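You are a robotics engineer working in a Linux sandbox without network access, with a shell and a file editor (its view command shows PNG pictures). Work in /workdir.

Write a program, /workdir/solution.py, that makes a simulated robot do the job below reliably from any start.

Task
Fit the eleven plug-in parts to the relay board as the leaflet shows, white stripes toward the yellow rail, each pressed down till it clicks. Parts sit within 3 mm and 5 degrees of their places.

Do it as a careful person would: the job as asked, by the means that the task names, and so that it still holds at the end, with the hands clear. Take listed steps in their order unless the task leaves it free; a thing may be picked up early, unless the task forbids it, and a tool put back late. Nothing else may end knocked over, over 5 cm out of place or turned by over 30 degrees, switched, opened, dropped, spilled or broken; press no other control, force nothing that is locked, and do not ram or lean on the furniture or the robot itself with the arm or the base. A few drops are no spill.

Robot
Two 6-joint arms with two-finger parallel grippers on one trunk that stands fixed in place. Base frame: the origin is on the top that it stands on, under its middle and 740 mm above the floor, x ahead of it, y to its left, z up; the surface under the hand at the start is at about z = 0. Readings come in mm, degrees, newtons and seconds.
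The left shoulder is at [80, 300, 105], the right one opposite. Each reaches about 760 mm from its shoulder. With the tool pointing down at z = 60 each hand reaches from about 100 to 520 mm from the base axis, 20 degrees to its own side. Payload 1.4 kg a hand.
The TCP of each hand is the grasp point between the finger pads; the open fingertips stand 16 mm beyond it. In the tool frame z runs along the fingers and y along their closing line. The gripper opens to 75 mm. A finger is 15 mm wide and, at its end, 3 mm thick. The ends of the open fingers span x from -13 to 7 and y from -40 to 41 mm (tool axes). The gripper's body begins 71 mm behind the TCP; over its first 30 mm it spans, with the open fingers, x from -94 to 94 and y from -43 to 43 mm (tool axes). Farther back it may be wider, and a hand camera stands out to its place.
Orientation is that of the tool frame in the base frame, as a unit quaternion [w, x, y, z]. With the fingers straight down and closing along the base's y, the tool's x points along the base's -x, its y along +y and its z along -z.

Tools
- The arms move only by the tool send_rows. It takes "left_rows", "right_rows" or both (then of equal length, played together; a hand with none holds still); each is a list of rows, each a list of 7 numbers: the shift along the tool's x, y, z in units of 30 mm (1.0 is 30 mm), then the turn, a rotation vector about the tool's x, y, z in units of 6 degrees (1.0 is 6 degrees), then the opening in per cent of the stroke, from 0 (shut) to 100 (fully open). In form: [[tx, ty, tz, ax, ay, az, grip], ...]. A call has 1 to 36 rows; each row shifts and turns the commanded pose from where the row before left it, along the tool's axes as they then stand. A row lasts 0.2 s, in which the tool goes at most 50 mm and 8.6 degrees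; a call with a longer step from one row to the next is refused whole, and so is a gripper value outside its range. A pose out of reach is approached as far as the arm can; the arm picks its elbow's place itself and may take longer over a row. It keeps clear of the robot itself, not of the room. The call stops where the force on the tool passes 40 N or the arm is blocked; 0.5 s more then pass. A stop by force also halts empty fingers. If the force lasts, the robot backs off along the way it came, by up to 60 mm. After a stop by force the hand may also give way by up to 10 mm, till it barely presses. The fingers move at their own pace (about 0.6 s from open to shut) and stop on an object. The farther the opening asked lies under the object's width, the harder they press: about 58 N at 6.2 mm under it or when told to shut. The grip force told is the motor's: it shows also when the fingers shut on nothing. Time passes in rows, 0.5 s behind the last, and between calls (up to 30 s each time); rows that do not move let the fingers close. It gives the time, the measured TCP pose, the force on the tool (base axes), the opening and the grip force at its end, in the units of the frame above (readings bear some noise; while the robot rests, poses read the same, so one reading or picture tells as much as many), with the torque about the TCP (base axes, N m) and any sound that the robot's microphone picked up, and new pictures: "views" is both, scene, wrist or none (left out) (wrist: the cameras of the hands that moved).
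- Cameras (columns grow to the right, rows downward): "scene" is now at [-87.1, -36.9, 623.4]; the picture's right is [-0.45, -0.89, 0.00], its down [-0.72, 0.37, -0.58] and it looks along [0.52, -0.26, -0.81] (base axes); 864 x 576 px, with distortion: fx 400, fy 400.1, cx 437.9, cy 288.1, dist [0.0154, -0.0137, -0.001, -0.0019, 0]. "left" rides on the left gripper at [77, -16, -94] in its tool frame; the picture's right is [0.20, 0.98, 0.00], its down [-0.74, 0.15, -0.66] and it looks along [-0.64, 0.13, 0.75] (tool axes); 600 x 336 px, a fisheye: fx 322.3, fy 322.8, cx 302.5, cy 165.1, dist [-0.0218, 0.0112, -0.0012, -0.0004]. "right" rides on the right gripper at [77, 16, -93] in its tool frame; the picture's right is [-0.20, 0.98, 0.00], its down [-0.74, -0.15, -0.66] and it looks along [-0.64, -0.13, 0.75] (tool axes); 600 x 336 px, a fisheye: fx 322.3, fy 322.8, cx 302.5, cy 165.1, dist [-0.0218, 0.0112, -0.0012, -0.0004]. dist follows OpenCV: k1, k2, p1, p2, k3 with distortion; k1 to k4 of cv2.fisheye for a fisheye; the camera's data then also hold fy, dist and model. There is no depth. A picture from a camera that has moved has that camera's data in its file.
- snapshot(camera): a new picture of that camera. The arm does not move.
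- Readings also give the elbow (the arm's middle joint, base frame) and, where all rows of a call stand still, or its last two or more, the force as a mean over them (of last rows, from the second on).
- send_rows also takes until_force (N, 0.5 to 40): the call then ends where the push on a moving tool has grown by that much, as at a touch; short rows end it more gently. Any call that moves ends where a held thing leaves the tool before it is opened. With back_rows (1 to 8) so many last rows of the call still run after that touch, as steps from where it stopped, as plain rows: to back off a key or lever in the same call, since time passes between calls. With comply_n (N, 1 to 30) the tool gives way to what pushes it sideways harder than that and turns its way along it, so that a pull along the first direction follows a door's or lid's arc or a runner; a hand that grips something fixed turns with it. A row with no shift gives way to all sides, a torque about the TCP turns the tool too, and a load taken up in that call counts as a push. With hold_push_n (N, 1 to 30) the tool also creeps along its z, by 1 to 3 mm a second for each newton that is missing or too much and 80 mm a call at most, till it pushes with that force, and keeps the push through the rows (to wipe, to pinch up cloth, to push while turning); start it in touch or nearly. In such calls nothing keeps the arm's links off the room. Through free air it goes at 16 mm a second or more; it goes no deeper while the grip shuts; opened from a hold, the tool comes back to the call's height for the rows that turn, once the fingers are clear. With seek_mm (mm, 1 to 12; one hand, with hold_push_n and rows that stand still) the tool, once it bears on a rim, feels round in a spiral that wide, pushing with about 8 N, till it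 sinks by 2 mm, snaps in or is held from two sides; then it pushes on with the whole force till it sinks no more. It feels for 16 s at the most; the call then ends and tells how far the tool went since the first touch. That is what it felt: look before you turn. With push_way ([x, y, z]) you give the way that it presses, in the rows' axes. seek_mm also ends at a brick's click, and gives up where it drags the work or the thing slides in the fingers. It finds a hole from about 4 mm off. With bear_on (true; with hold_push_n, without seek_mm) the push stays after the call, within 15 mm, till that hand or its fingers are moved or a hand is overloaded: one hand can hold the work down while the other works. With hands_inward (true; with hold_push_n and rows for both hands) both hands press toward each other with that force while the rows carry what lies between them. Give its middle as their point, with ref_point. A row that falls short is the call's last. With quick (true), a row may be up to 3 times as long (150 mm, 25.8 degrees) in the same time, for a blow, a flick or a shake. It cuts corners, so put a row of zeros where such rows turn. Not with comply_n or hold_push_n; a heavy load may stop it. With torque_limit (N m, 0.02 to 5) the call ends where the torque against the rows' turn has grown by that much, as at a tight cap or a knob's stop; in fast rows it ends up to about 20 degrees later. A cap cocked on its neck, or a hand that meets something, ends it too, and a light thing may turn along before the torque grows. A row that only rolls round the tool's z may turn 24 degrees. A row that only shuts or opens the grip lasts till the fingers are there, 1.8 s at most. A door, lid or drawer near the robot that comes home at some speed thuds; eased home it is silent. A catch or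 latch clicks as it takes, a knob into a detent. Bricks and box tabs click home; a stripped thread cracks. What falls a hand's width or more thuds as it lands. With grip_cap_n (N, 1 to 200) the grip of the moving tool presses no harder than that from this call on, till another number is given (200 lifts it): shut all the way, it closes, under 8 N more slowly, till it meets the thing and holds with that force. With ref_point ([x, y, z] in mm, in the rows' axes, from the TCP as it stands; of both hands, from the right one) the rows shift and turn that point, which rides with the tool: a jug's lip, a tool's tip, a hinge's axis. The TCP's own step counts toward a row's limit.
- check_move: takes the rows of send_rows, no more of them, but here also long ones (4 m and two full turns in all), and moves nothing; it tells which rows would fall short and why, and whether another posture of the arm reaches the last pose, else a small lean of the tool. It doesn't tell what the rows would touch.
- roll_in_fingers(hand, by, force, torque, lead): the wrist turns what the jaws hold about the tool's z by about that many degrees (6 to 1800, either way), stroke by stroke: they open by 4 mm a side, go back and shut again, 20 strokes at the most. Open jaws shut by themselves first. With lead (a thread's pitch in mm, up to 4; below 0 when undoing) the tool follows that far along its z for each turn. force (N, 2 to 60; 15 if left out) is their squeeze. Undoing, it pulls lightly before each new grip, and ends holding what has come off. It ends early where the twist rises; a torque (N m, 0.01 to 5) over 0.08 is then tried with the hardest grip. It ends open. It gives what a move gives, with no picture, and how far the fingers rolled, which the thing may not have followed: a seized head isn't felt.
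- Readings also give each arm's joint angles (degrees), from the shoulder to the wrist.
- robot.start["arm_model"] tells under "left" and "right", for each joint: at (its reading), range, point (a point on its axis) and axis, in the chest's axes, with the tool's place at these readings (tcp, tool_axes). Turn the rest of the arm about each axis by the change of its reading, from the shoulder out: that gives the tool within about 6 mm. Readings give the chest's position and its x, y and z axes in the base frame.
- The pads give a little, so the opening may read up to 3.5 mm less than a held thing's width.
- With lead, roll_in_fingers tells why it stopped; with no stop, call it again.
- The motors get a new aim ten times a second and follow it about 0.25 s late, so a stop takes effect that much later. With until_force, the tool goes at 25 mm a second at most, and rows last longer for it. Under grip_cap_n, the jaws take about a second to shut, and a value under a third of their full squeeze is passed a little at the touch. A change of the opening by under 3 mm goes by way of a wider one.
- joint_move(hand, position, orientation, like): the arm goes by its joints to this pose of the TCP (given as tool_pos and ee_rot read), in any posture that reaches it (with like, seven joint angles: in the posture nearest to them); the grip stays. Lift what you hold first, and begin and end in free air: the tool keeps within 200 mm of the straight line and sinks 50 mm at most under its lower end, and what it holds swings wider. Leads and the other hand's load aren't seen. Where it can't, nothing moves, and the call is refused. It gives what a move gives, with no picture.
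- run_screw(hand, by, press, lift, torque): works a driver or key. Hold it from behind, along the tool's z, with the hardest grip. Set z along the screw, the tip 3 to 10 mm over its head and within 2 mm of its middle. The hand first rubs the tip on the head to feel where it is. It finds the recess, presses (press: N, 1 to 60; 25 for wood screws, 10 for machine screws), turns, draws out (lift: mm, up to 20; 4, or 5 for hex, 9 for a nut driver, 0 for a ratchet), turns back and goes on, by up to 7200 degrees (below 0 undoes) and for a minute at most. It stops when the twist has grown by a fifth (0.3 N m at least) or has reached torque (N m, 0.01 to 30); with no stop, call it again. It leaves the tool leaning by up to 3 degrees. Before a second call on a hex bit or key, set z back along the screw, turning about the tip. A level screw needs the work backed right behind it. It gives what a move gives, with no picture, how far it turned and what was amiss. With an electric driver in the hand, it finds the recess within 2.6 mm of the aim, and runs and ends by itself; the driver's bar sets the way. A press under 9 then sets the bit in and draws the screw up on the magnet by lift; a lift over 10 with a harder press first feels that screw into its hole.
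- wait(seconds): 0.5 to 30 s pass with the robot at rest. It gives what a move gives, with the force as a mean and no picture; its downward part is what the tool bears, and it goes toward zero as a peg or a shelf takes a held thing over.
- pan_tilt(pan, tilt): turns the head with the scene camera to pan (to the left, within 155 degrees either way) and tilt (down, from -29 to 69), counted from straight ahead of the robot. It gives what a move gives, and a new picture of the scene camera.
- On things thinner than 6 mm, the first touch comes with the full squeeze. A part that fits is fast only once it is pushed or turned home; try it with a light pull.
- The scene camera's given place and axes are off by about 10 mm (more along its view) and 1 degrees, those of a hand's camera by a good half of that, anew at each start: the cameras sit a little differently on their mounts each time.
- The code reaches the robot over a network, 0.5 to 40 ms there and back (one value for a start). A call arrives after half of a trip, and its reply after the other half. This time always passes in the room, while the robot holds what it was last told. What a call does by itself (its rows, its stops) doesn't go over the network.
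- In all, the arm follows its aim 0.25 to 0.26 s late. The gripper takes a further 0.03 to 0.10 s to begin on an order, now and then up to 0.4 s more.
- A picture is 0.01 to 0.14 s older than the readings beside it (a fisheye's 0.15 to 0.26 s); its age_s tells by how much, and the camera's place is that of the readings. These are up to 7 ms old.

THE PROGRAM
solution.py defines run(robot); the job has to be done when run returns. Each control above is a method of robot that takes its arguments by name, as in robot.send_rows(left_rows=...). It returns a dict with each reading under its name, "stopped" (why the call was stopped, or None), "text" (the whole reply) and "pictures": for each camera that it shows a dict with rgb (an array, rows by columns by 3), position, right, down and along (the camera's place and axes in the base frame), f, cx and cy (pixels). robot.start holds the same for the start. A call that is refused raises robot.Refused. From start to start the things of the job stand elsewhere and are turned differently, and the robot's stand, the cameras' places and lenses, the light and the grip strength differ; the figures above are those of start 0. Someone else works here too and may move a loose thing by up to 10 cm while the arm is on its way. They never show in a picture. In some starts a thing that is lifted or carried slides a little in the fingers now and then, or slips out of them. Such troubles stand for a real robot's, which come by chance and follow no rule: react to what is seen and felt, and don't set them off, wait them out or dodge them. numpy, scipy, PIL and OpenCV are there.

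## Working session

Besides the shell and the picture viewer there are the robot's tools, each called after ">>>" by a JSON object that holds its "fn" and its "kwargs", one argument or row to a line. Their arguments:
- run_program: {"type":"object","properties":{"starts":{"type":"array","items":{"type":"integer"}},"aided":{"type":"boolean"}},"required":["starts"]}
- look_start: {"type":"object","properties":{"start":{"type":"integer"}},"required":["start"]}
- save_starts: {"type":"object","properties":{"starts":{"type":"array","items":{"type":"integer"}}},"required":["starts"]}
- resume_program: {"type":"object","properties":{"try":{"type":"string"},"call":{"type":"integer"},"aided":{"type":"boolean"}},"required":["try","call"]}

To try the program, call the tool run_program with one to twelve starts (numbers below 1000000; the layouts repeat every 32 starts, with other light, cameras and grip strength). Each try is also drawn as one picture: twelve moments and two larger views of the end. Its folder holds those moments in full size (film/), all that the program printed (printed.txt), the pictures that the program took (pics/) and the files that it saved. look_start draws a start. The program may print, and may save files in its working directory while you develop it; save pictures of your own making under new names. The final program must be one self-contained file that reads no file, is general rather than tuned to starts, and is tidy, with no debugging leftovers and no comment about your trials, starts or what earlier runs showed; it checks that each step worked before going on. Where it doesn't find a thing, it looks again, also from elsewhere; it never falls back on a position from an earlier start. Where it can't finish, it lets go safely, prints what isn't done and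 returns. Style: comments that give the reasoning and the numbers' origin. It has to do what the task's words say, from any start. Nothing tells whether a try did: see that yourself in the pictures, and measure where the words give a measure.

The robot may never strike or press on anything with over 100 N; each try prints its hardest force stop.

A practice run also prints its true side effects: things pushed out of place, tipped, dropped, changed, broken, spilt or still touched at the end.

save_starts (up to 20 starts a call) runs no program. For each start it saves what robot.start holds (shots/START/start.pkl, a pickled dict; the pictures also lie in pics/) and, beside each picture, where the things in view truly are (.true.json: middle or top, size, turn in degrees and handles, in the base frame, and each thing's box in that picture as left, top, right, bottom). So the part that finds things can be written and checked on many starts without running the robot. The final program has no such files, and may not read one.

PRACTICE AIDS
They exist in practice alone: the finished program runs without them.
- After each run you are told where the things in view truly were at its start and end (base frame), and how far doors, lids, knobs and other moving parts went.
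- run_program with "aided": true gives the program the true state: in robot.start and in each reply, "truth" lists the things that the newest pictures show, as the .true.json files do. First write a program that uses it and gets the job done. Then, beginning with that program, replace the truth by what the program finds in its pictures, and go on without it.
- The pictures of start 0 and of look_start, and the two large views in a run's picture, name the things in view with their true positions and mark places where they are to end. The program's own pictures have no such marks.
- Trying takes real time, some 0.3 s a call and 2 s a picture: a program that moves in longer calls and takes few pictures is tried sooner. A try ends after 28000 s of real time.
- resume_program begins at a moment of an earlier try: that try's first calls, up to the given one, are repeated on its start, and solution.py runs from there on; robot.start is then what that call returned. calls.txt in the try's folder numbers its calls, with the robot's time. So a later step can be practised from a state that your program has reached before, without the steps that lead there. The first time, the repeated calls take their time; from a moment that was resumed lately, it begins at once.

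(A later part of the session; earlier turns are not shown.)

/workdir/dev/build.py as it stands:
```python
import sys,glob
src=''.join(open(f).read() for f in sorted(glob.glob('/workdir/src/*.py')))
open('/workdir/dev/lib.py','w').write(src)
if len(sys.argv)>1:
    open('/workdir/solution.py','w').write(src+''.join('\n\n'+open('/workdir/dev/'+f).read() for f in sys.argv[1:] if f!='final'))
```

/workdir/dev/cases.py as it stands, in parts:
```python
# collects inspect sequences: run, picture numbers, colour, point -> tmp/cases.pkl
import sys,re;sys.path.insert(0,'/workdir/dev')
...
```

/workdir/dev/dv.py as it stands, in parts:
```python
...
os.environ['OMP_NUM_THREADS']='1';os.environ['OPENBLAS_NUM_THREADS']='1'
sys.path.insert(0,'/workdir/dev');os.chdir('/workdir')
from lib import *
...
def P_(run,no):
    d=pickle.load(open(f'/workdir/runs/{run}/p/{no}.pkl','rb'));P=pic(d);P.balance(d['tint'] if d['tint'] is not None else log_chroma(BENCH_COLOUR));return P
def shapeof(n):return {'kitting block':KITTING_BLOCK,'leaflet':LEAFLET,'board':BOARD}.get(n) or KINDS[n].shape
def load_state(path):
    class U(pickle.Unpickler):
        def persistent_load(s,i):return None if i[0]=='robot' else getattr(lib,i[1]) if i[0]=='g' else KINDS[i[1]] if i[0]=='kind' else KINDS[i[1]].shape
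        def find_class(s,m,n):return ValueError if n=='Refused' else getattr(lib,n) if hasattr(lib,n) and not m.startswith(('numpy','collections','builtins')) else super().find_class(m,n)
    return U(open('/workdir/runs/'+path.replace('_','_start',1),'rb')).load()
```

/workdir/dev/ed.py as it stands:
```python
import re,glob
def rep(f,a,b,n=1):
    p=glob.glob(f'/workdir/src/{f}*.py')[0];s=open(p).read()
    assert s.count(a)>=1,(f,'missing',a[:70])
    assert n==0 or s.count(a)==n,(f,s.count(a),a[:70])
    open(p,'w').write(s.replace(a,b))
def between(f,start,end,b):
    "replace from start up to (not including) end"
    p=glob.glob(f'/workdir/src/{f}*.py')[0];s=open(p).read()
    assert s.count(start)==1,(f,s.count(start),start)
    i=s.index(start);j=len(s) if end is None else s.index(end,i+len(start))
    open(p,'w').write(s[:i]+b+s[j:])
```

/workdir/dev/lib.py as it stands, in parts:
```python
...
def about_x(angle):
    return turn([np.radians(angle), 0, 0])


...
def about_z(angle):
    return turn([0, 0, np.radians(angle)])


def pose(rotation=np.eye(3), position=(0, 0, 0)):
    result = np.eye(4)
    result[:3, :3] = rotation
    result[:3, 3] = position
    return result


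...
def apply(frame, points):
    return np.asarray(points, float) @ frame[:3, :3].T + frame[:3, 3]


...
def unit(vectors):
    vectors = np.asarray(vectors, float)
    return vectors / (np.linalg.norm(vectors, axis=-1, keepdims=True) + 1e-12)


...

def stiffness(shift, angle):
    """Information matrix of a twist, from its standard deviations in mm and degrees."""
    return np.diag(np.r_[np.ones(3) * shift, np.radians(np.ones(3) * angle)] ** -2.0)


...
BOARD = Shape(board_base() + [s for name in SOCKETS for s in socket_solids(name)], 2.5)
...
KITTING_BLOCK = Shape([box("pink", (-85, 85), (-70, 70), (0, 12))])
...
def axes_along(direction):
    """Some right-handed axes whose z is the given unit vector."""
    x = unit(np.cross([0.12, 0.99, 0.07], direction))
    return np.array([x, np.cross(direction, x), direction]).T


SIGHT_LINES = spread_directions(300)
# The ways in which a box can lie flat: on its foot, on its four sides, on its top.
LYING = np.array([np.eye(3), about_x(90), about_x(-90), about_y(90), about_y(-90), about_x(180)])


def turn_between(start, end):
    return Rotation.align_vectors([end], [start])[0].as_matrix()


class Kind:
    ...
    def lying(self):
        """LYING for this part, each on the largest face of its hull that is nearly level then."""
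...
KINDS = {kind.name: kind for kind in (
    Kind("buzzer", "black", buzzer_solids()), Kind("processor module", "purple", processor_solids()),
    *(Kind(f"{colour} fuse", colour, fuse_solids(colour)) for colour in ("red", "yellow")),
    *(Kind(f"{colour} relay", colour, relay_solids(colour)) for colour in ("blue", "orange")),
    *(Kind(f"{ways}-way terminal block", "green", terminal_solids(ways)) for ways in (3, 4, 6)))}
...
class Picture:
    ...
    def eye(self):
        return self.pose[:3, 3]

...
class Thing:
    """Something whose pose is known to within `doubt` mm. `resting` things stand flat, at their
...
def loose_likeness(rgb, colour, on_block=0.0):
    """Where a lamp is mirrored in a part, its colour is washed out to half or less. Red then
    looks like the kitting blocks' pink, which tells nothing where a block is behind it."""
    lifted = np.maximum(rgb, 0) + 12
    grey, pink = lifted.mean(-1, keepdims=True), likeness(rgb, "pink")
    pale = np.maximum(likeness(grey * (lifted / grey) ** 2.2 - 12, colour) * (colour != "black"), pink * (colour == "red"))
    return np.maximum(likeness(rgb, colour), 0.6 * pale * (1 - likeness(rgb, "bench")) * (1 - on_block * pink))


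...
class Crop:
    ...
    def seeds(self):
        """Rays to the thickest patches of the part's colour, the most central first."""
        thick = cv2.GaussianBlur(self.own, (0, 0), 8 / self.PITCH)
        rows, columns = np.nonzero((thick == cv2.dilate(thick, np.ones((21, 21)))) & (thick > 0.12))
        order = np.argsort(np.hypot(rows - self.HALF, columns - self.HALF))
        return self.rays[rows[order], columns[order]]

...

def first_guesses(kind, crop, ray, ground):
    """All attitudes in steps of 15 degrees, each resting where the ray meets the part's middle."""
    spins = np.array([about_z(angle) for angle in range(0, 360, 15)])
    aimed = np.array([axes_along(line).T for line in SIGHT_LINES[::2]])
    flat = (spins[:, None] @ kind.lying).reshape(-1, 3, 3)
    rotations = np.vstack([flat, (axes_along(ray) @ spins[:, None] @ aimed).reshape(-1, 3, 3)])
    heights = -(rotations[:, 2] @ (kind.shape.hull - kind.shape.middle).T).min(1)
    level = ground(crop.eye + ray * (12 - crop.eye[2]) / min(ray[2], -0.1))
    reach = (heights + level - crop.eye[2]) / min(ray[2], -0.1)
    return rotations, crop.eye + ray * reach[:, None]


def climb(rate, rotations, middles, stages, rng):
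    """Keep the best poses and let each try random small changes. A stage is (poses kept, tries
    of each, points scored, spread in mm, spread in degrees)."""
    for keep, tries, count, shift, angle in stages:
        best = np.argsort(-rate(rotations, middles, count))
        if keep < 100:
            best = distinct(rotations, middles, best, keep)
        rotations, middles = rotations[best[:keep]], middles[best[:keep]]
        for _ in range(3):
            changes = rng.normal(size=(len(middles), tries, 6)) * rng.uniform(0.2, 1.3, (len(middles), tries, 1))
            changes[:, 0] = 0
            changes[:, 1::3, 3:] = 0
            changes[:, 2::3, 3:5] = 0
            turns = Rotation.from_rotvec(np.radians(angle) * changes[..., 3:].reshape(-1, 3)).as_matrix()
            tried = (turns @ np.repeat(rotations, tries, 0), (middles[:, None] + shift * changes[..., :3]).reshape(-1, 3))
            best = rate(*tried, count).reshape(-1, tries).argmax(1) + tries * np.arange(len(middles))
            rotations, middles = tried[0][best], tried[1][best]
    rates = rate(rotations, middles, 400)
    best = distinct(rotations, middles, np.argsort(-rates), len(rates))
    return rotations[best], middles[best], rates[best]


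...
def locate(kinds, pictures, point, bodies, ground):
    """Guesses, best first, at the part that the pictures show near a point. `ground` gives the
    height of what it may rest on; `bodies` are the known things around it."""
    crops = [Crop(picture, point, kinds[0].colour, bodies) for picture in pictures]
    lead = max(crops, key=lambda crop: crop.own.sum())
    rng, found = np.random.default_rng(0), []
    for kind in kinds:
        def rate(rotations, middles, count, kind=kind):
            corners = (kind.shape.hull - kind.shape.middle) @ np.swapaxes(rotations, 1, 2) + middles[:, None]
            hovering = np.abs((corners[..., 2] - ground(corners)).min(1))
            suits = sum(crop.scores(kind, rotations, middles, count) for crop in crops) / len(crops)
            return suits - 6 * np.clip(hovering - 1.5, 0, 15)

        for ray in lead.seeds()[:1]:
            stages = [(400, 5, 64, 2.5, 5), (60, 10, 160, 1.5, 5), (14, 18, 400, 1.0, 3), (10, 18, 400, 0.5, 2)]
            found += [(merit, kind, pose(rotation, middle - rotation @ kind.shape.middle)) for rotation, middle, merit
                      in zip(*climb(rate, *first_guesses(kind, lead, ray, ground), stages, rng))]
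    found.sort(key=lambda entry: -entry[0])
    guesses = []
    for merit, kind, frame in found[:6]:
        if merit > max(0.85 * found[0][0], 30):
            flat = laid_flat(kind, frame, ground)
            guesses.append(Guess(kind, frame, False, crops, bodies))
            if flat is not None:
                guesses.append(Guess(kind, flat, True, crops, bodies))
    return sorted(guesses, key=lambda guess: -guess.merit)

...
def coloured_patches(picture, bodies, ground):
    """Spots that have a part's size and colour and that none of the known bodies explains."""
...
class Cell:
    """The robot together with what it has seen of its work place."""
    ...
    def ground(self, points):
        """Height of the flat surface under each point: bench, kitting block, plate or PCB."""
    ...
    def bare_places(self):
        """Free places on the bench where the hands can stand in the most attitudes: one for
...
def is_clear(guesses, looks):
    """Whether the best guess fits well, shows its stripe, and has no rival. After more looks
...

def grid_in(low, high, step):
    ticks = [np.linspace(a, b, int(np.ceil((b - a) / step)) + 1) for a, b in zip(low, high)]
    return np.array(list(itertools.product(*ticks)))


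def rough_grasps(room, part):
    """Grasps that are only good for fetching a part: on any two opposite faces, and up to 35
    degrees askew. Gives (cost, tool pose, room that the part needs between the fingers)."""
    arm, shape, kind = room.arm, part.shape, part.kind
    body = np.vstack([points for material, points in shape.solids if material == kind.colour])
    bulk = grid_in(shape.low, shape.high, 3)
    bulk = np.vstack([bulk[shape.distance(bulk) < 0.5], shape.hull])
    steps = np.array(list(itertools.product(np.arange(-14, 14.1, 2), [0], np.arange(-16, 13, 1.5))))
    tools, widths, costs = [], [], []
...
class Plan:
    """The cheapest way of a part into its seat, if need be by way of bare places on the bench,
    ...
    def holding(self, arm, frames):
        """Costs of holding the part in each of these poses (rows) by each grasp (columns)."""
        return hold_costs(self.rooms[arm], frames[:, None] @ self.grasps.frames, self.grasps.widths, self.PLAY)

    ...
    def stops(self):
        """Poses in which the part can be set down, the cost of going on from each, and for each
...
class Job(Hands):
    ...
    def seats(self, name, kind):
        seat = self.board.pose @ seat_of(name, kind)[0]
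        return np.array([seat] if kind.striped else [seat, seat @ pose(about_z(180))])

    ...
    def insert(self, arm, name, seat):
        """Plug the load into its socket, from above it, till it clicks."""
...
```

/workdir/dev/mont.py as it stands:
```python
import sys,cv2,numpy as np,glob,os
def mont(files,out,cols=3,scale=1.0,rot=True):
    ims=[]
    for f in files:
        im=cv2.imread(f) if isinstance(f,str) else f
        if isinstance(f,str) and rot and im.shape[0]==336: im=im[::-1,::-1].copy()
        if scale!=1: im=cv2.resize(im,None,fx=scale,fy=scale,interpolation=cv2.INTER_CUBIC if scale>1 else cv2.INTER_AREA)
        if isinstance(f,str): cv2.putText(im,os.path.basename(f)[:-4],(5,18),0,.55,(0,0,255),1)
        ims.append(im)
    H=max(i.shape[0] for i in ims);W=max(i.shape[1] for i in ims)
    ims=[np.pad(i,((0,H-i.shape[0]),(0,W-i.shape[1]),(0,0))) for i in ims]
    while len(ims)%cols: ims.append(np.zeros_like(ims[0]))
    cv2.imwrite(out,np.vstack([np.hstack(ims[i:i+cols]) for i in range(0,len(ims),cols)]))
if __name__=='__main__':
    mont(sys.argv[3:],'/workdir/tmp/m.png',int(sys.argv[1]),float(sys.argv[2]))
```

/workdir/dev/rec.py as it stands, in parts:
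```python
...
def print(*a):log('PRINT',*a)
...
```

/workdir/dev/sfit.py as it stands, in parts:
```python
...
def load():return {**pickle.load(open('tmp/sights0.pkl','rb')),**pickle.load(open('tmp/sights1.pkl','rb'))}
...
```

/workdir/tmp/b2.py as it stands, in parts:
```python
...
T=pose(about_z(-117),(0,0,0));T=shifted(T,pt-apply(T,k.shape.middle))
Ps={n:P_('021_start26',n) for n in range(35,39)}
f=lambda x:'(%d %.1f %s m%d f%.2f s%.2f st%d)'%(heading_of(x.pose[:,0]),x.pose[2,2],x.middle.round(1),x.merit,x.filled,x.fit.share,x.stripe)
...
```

```bash
cd /workdir; export OMP_NUM_THREADS=1 OPENBLAS_NUM_THREADS=1; cp dev/lib.py dev/lib_old.py; python3 - <<'E'
import sys;sys.path.insert(0,'dev')
from ed import *
between('52','def first_guesses(','def climb(','''def first_guesses(kind, crop, ray, ground):
    """All attitudes in steps of 15 degrees, each resting where the ray meets the part's middle.
    The ray may miss that by 6 mm, so the flat ones, which are likeliest, are also tried beside it."""
    spins = np.array([about_z(angle) for angle in range(0, 360, 15)])
    aimed = np.array([axes_along(line).T for line in SIGHT_LINES[::2]])
    askew = (axes_along(ray) @ spins[:, None] @ aimed).reshape(-1, 3, 3)
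    flat = (spins[:, None] @ kind.lying).reshape(-1, 3, 3)
    beside = unit(crop.distance * ray + grid_in((-6, -6, 0), (6, 6, 0), 3) @ axes_along(ray).T)
    rotations = np.vstack([askew, np.repeat(flat, len(beside), 0)])
    rays = np.vstack([np.tile(ray, (len(askew), 1)), np.tile(beside, (len(flat), 1))])
    heights = -(rotations[:, 2] @ (kind.shape.hull - kind.shape.middle).T).min(1)
    level = ground(crop.eye + ray * (12 - crop.eye[2]) / min(ray[2], -0.1))
    reach = (heights + level - crop.eye[2]) / np.minimum(rays[:, 2], -0.1)
    return rotations, crop.eye + rays * reach[:, None]


def twins(crop, rotations, middles):
    """A box looks much the same in its 24 attitudes: these of each pose, and shifted a little."""
    attitudes = (rotations[:, None] @ BOX_TURNS).reshape(-1, 3, 3)
    shifts = grid_in((-6, -6, 0), (6, 6, 0), 3) @ crop.axes.T
    return np.repeat(attitudes, len(shifts), 0), (np.repeat(middles, 24, 0)[:, None] + shifts).reshape(-1, 3)


''')
between('52','        for ray in lead.seeds()[:1]:','    found.sort(','''        for ray in lead.seeds()[:1]:
            fine = [(14, 18, 400, 1.0, 3), (10, 18, 400, 0.5, 2)]
            first = climb(rate, *first_guesses(kind, lead, ray, ground),
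                          [(500, 5, 64, 2.5, 5), (60, 10, 160, 1.5, 5), fine[0]], rng)
            starts = map(np.concatenate, zip(first, twins(lead, first[0][:2], first[1][:2])))
            found += [(merit, kind, pose(rotation, middle - rotation @ kind.shape.middle))
                      for rotation, middle, merit in zip(*climb(rate, *starts, [(40, 10, 160, 1.5, 4), *fine], rng))]
''')
rep('22','''def turn_between(''','''BOX_TURNS = Rotation.create_group("O").as_matrix()


def turn_between(''')
rep('22','''about_x(180)])


BOX_TURNS''','''about_x(180)])
BOX_TURNS''')
s=open('src/72_rough.py').read()
i=s.index('def grid_in');j=s.index('def rough_grasps');g=s[i:j]
open('src/72_rough.py','w').write(s[:i]+s[j:])
rep('10','def stiffness(',g+'def stiffness(')
E
python3 dev/build.py; cat > dev/bench_locate.py <<'E'
import sys;sys.path.insert(0,'/workdir/dev')
from dv import *
import lib_old
cases=pickle.load(open('tmp/cases.pkl','rb'));cases.append(dict(cases[[ (c['run'],c['last']) for c in cases].index(('021_start26',38))],last=36))
step=int(sys.argv[1]);T=np.zeros(2);better=worse=0
for c in cases[::-1][::step]:
    Ps=[P_(c['run'],n) for n in(c['last']-1,c['last'])];P=Ps[-1]
    cell=Cell.__new__(Cell);cell.board=Thing('b',BOARD,P.board);cell.kitting=[Thing(n,KITTING_BLOCK,t) for n,t in P.things if n=='kitting block']
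    bodies=[(BOARD,P.board)]+[(shapeof(n),t) for n,t in P.things]
    sp=[s for s in coloured_patches(P,bodies,cell.ground) if s.colour==c['colour'] and np.linalg.norm(s.middle-c['found'][0])<45]
    if not sp:continue
    pt=min(sp,key=lambda s:np.linalg.norm(s.middle-c['found'][0])).middle;R=[]
    for i,L in enumerate((lib_old,lib)):
        ks=[k for k in KINDS.values() if k.colour==c['colour']];[k.aspects for k in ks];t=time.process_time()
        g=L.locate(ks,Ps,pt,bodies,cell.ground);T[i]+=time.process_time()-t;R.append(g)
    m=[g[0].merit if g else 0 for g in R]
    better+=m[1]>1.04*m[0];worse+=m[0]>1.04*m[1]
    if max(m)>1.04*min(m) or bool(R[1]) and not is_clear(R[1],2):print(c['run'],c['last'],c['kind'],np.round(m),[bool(g) and bool(is_clear(g,2)) for g in R],flush=True)
print(better,worse,T)
E
timeout 570 python3 dev/bench_locate.py 2
```

```text
021_start26 36 buzzer [615. 861.] [False, True]
021_start30 105 6-way terminal block [711. 856.] [True, True]
021_start29 33 processor module [ 934. 1222.] [False, True]
021_start26 198 6-way terminal block [969. 970.] [False, False]
021_start26 175 6-way terminal block [964. 970.] [False, False]
021_start26 145 6-way terminal block [783. 782.] [False, False]
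021_start26 138 6-way terminal block [887. 887.] [False, False]
021_start21 225 6-way terminal block [899. 901.] [False, False]
021_start21 215 6-way terminal block [935. 925.] [False, False]
021_start21 205 6-way terminal block [879. 879.] [False, False]
021_start21 195 6-way terminal block [817. 819.] [False, False]
021_start21 184 6-way terminal block [914. 918.] [False, False]
021_start18 243 4-way terminal block [473. 474.] [False, False]
021_start18 233 6-way terminal block [964. 975.] [False, False]
021_start18 223 6-way terminal block [852. 850.] [False, False]
021_start18 214 6-way terminal block [719. 719.] [False, False]
021_start18 56 processor module [1153. 1147.] [False, False]
021_start18 36 processor module [1221. 1221.] [False, False]
021_start0 36 processor module [1282. 1259.] [True, False]
016_start4 157 6-way terminal block [836. 836.] [False, False]
016_start4 41 6-way terminal block [949. 953.] [False, False]
016_start4 25 buzzer [856. 857.] [False, False]
016_start26 44 buzzer [612. 996.] [False, True]
016_start2 35 processor module [ 780. 1245.] [False, True]
016_start1 91 blue relay [1207. 1207.] [False, False]
5 0 [62.18 82.29]
```

```bash
cd /workdir; for s in 21 18; do awk '/== X2/{f=1} /== X3/{f=0} f' runs/021_start$s/log.txt | grep -v "^  load.*True\|^  approach" | sed 's/terminal block//; s/  */ /g' | cut -c1-165 | head -40; done
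```

```text
== X2 call 696 pic 175 t 1437 cpu 241
inspect 179 green [ 561.7 -284.5 12. ] -> 6-way [ 574.4 -295. 7.3] yaw 100 tilt 91 | true six-way t [575.0, -295.0, 8.0] 101.0 90
 recheck 180 [ 0.7 0.3 -0.6 0. -0.1 0.5] 0.95/0.31/895 6-way [ 575.1 -294.7 6.7] yaw 101 tilt 91 | true six-way t [575.0, -295.0, 8.0] 101.0 90
 picked 718 right rough width 29.7 of 34.0 [ 0.2 -0.2 8.9] [-0. -1. 0.3]
 aside 725 [ 149.6 -108. 2.9]
inspect 184 green [ 149.6 -108. 2.9] -> 6-way [ 156.1 -122.1 7.2] yaw 92 tilt 90 | true six-way t [156.0, -123.0, 8.0] 92.0 90
 recheck 185 [ 1.1 -0.4 -0.6 0.1 -0. 1.6] 0.98/0.56/1022 6-way [ 157.2 -122.6 6.6] yaw 94 tilt 89 | true six-way t [156.0, -123.0, 8.0] 92.0 90
 picked 746 right rough width 29.9 of 32.0 [-0.1 -6.5 13. ] [-0. -1. -0.]
 aside 752 [ 139.3 -110.9 6.8]
inspect 189 green [ 139.3 -110.9 6.8] -> 6-way [ 150.3 -123.2 7.1] yaw -145 tilt 90 | true six-way t [149.0, -123.0, 8.0] -145.0 90
 recheck 190 [ 0.8 -1.5 0. 0.3 0.2 -0.1] 0.87/0.45/891 6-way [ 151.1 -124.8 7.1] yaw -145 tilt 89 | true six-way t [149.0, -123.0, 8.0] -145.0 90
 picked 774 left rough width 30.4 of 32.0 [-0.1 -6.6 15. ] [ 0. -1. -0.]
 aside 780 [ 142.8 -110.5 7.5]
inspect 195 green [ 142.8 -110.5 7.5] -> 6-way [ 154.2 -122.5 7.3] yaw -120 tilt 90 | true six-way t [153.0, -123.0, 8.0] -120.0 90
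 recheck 196 [-0.4 0.4 -0.3 -0. -0.1 -0.8] 0.98/0.80/1086 6-way [ 153.8 -122. 7.1] yaw -120 tilt 90 | true six-way t [153.0, -123.0, 8.0] -120.0 90
 picked 804 right rough width 29.8 of 32.0 [ 0. -6.6 17. ] [ 0. -1. -0.]
 aside 810 [ 144.3 -112.1 8.1]
inspect 200 green [ 144.3 -112.1 8.1] -> 6-way [ 154.8 -125.1 7.3] yaw -133 tilt 90 | true six-way t [154.0, -125.0, 8.0] -133.0 90
 recheck 201 [-0.4 -0.5 0.3 -0.2 -0.2 -0. ] 0.97/0.60/1004 6-way [ 154.4 -125.6 7.6] yaw -133 tilt 90 | true six-way t [154.0, -125.0, 8.0] -133.0 90
 picked 829 right rough width 30.1 of 32.0 [ 0. -2.6 21.5] [ 0. -0.9 0.5]
 aside 836 [ 138.4 -108. 7.4]
inspect 205 green [ 138.4 -108. 7.4] -> 6-way [ 150.2 -123. 7.5] yaw -119 tilt 90 | true six-way t [149.0, -123.0, 8.0] -119.0 90
 recheck 206 [ 0.1 -2.2 -0.2 0. -0.1 0.1] 0.96/0.74/1094 6-way [ 150.3 -125.2 7.3] yaw -119 tilt 90 | true six-way t [149.0, -123.0, 8.0] -119.0 90
 picked 860 left rough width 29.6 of 38.0 [ 0.2 -6.5 15.1] [ 0. -1. -0.]
 aside 868 [ 137.2 -107.1 7.3]
inspect 210 green [ 137.2 -107.1 7.3] -> 6-way [ 140.9 -120.8 7.2] yaw 95 tilt 90 | true six-way t [141.0, -121.0, 8.0] 95.0 90
 recheck 211 [ 1.6 -2.6 -0.2 0.1 0.1 0.4] 0.98/0.49/1001 6-way [ 142.6 -123.4 7. ] yaw 95 tilt 90 | true six-way t [141.0, -121.0, 8.0] 95.0 90
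 picked 893 left rough width 30.1 of 32.0 [-0.4 -4.9 11.7] [-0. -1. -0.3]
 aside 900 [ 139.8 -110.9 7.4]
inspect 215 green [ 139.8 -110.9 7.4] -> 6-way [ 150.6 -121.7 7.1] yaw 100 tilt 90 | true six-way t [151.0, -122.0, 8.0] 101.0 90
 recheck 216 [ 1. -2. 0.7 -0.1 0. 0. ] 0.74/0.65/763 6-way [ 151.6 -123.6 7.8] yaw 100 tilt 90 | true six-way t [151.0, -122.0, 8.0] 101.0 90
 picked 925 left rough width 29.6 of 32.0 [-0.1 -3.8 15.5] [-0. -0.9 -0.5]
 aside 931 [ 131.7 -115.6 6.6]
inspect 220 green [ 131.7 -115.6 6.6] -> 6-way [ 141.8 -127.4 7.2] yaw 131 tilt 90 | true six-way t [142.0, -128.0, 8.0] 131.0 90
 recheck 221 [ 0.9 0.4 -0.1 -0.1 0.1 0.4] 0.98/0.47/986 6-way [ 142.7 -127.1 7. ] yaw 132 tilt 90 | true six-way t [142.0, -128.0, 8.0] 131.0 90
 picked 952 right rough width 30.4 of 32.0 [ 0.1 -5. 13.7] [ 0. -1. 0.1]
 aside 958 [ 139.7 -111. 6.3]
inspect 225 green [ 139.7 -111. 6.3] -> 6-way [ 150. -124.9 7.2] yaw 60 tilt 90 | true six-way t [150.0, -125.0, 8.0] 60.0 90
 recheck 226 [ 0.5 -1. 0.7 0. 0.4 0.5] 0.96/0.76/906 6-way [ 150.5 -125.9 7.9] yaw 60 tilt 90 | true six-way t [150.0, -125.0, 8.0] 60.0 90
 picked 981 left rough width 29.8 of 34.0 [ 0.5 -2.9 17.6] [ 0.1 -0.8 0.6]
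== X2 call 1016 pic 193 t 2408 cpu 714
inspect 195 green [ 777.3 -422. 12. ] -> 6-way [ 782.5 -417. 12.8] yaw -5 tilt 1 | true six-way t [783.0, -418.0, 13.0] -6.0 0
 recheck 196 [ 0.4 -0.8 -0.2 0.5 0.4 0.3] 0.94/0.86/973 6-way [ 782.8 -417.8 12.6] yaw -5 tilt 0 | true six-way t [783.0, -418.0, 13.0] -6.0 0
 dragged 1030 right [-56.3 -32.5 0. ] [ 0.9 0.1 -0.5] [ 0. -1. -0.1] [-15.8 48.1 81.6 -1.8 -20.3 -92.5]
inspect 198 green [ 712.5 -457.7 13.2] -> 6-way [ 780.2 -431.4 6.8] yaw -23 tilt 91 | true six-way t [779.0, -432.0, 8.0] -24.0 90
 recheck 199 [-0.1 -1.6 -0.7 0.1 -0.3 0.2] 0.95/0.76/903 6-way [ 780.1 -433.1 6.1] yaw -23 tilt 91 | true six-way t [779.0, -432.0, 8.0] -24.0 90
 dragged 1045 right [-56.3 -32.5 0. ] [ 0.8 -0.4 -0.5] [ 0.3 0.9 -0.3] [-15.8 49.2 80.9 -8.9 11. 78.3]
inspect 201 green [ 719. -470.4 7.2] -> 6-way [ 724.1 -466.4 6.8] yaw -21 tilt 91 | true six-way t [724.0, -467.0, 8.0] -22.0 90
 recheck 202 [ 0.2 -1.2 0.1 0.3 -0.5 0.3] 0.94/0.71/972 6-way [ 724.3 -467.6 6.9] yaw -21 tilt 91 | true six-way t [724.0, -467.0, 8.0] -22.0 90
 dragged 1063 right [-46. -46. 0.] [ 0.7 -0.2 -0.7] [0.4 0.9 0.1] [-24.3 48.6 69.3 20.3 -7.1 93.4]
inspect 204 green [ 670.1 -520.1 7.2] -> 6-way [ 682.4 -511.2 6.9] yaw -21 tilt 91 | true six-way t [682.0, -511.0, 8.0] -21.0 90
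 recheck 205 [ 0.2 0.1 0.5 -0.2 -0.5 0.3] 0.95/0.83/716 6-way [ 682.6 -511.1 7.3] yaw -21 tilt 91 | true six-way t [682.0, -511.0, 8.0] -21.0 90
 picked 1080 right rough width 25.7 of 28.0 [-6. -2.5 13. ] [ 0.7 -0.7 -0. ]
 aside 1087 [ 308.5 -332.6 7.1]
inspect 209 green [ 308.5 -332.6 7.1] -> 6-way [ 314.3 -334.7 7.3] yaw -37 tilt 90 | true six-way t [314.0, -334.0, 8.0] -37.0 90
 recheck 210 [-0.6 -0.1 1.3 0.1 0. 0. ] 0.97/0.52/1041 6-way [ 313.7 -334.9 8.6] yaw -37 tilt 90 | true six-way t [314.0, -334.0, 8.0] -37.0 90
 picked 1109 right rough width 30.1 of 32.0 [-0. -6.6 7.1] [-0. -1. 0.]
 aside 1115 [ 282.3 -317.6 9.2]
inspect 214 green [ 282.3 -317.6 9.2] -> 6-way [ 287. -320.1 7.5] yaw -112 tilt 90 | true six-way t [287.0, -320.0, 8.0] -113.0 90
 recheck 215 [ 0.5 -0.2 -0.6 -0.1 0.1 -0.3] 0.87/0.53/927 6-way [ 287.5 -320.3 6.9] yaw -113 tilt 90 | true six-way t [287.0, -320.0, 8.0] -113.0 90
 picked 1137 right rough width 29.9 of 32.0 [-0.1 -6.5 19.1] [ 0. -1. 0.]
 aside 1143 [ 286.2 -312. 6.7]
inspect 218 green [ 286.2 -312. 6.7] -> 6-way [ 291.2 -313.6 7.5] yaw 4 tilt 90 | true six-way t [291.0, -314.0, 8.0] 4.0 90
 recheck 219 [ 0.3 -1.3 -0.5 0.2 0.3 0.7] 0.97/0.67/993 6-way [ 291.5 -314.9 7. ] yaw 4 tilt 91 | true six-way t [291.0, -314.0, 8.0] 4.0 90
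 picked 1161 right rough width 29.9 of 34.0 [-0.4 -5.3 18.6] [-0. -1. 0.3]
 aside 1167 [ 288.8 -320.8 6.6]
inspect 223 green [ 288.8 -320.8 6.6] -> 6-way [ 290.3 -323.9 7.5] yaw 116 tilt 90 | true six-way t [291.0, -324.0, 8.0] 116.0 90
 recheck 224 [ 0.3 0.1 -0. 0.3 -0.4 0.8] 0.95/0.60/802 6-way [ 290.7 -323.8 7.4] yaw 117 tilt 90 | true six-way t [291.0, -324.0, 8.0] 116.0 90
 picked 1187 right rough width 29.7 of 34.0 [-0.7 -2.6 17.7] [-0.1 -0.8 0.6]
 aside 1193 [ 297.9 -325.4 7.3]
inspect 228 green [ 297.9 -325.4 7.3] -> 6-way [ 299.7 -327.9 7.4] yaw 37 tilt 91 | true six-way t [300.0, -328.0, 8.0] 37.0 90
 recheck 229 [ 0.1 -0. 0.9 -0.5 0.1 -0.5] 0.96/0.72/711 6-way [ 299.7 -327.9 8.3] yaw 37 tilt 90 | true six-way t [300.0, -328.0, 8.0] 37.0 90
 picked 1218 left rough width 30.5 of 34.0 [-0.1 -1.3 8.5] [ 0. -0.7 0.7]
 aside 1226 [ 296.1 -338.4 5.8]
inspect 233 green [ 296.1 -338.4 5.8] -> 6-way [ 304.6 -340. 7.5] yaw 30 tilt 90 | true six-way t [304.0, -340.0, 8.0] 30.0 90
 recheck 234 [ 0.2 0.3 -0.2 0. -0. 0.9] 0.98/0.39/988 6-way [ 304.7 -339.6 7.3] yaw 31 tilt 90 | true six-way t [304.0, -340.0, 8.0] 30.0 90
 picked 1246 right rough width 29.8 of 32.0 [-0.1 -3.3 7.5] [-0. -0.9 -0.4]
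 aside 1253 [ 289.6 -321. 5.3]
== X2 call 1347 pic 254 t 3268 cpu 1026
 recheck 255 [ 0.9 0.7 0.1 0.1 -0. -0. ] 0.98/0.67/1048 6-way [ 295.2 -322.6 7.6] yaw 120 tilt 90 | true six-way t [295.0, -322.0, 8.0] 120.0 90
```

```bash
cd /workdir; export OMP_NUM_THREADS=1 OPENBLAS_NUM_THREADS=1; awk '/== X2/{f=1} /== X3/{f=0} f' runs/021_start21/log.txt | grep -v "^  load.*True\|^  approach" | sed 's/terminal block//; s/  */ /g' | cut -c1-165 | tail -8; cat > tmp/c1.py <<'E'
import sys;sys.path.insert(0,'/workdir/dev')
from dv import *
c=load_state('021_18/state1347.pkl');c=c[0] if isinstance(c,tuple) else c
k=KINDS['6-way terminal block'];part=[p for p in c.parts if p.kind is k][0];print(part.pose)
plan=Plan(c,k,c.seats('X2',k),[part]);G=plan.grasps
lean=np.degrees(np.arccos(-G.frames[:,2,2]))
for a in plan.rooms:
    here=plan.holding(a,part.pose[None])[0];on=plan.stops[2][a]
    print(a.hand,'here',np.isfinite(here).sum(),'seat',np.isfinite(plan.seating[a]).sum(),'onward',np.isfinite(on).sum())
    for i in np.flatnonzero(np.isfinite(here)):print('   ',G.frames[i][:3,2],G.frames[i][:3,0],apply(G.frames[i],(0,0,16)),G.widths[i],G.seating[i],here[i].round(1),on[i].round(1))
    print('seatable',sorted({(int(round(lean[i])),int(np.sign(G.frames[i][1,2])),int(np.sign(G.frames[i][2,0].round(2)))) for i in np.flatnonzero(np.isfinite(plan.seating[a])) if G.widths[i]>20}))
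fr,val,_=plan.stops
for w in k.lying[:5]:
    m=np.abs(fr[:,2,:3]-w[2]).sum(1)<.01;print(w[2],np.isfinite(val[m]).sum(),m.sum(),val[m].min().round(1))
print(c.bare_places())
E
python3 tmp/c1.py
```

```text
inspect 363 yellow [ 440.1 -120.6 36. ] -> None
inspect 366 yellow [ 794.1 -330.6 12. ] -> None
inspect 371 yellow [ 487.9 -141.6 36. ] -> None
inspect 373 yellow [ 794.5 -328.2 12. ] -> None
inspect 379 yellow [ 794. -329.8 12. ] -> None
PRINT no yellow fuse is to be found
PRINT not fitted: F2 (yellow fuse)
== end cpu 933
[[  -0.49   -0.      0.87  277.55]
 [   0.87    0.      0.49 -327.58]
 [  -0.      1.     -0.      7.29]
 [   0.      0.      0.      1.  ]]
left here 0 seat 8 onward 201
seatable []
right here 5 seat 70 onward 203
    [-0.   -0.71  0.71] [-0.   -0.71 -0.71] [-0.  -1.  24.4] 30.0 False 0.6 inf
    [-0.   -0.87  0.5 ] [-0.   -0.5  -0.87] [-0.  -2.  21.4] 30.0 False 0.4 inf
    [-0.   -0.97  0.26] [-0.   -0.26 -0.97] [-0.  -3.  18.4] 30.0 False 0.2 inf
    [-0. -1. -0.] [ 0.  0. -1.] [-0.  -5.  15.4] 30.0 False 0.2 inf
    [-0.   -0.97 -0.26] [ 0.    0.26 -0.97] [-0.  -3.  15.4] 30.0 False 0.2 inf
seatable [(0, 0, 0), (5, -1, 1), (5, 1, -1), (10, -1, 1), (10, 1, -1), (15, -1, 1), (15, 1, -1), (20, 1, -1), (25, 1, -1), (30, 1, -1), (35, 1, -1), (40, 1, -1), (45, 1, -1), (50, 1, -1), (55, 1, -1), (60, 1, -1)]
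[0. 0. 1.] 96 96 4.6
[ 0.    1.   -0.01] 0 96 inf
[ 0. -1.  0.] 96 96 6.9
[-1.  0.  0.] 96 96 6.5
[1. 0. 0.] 96 96 10.8
[array([320., 160.,   0.]), array([ 230., -470.,    0.]), array([140., 130.,   0.]), array([320.,  70.,   0.])]
```

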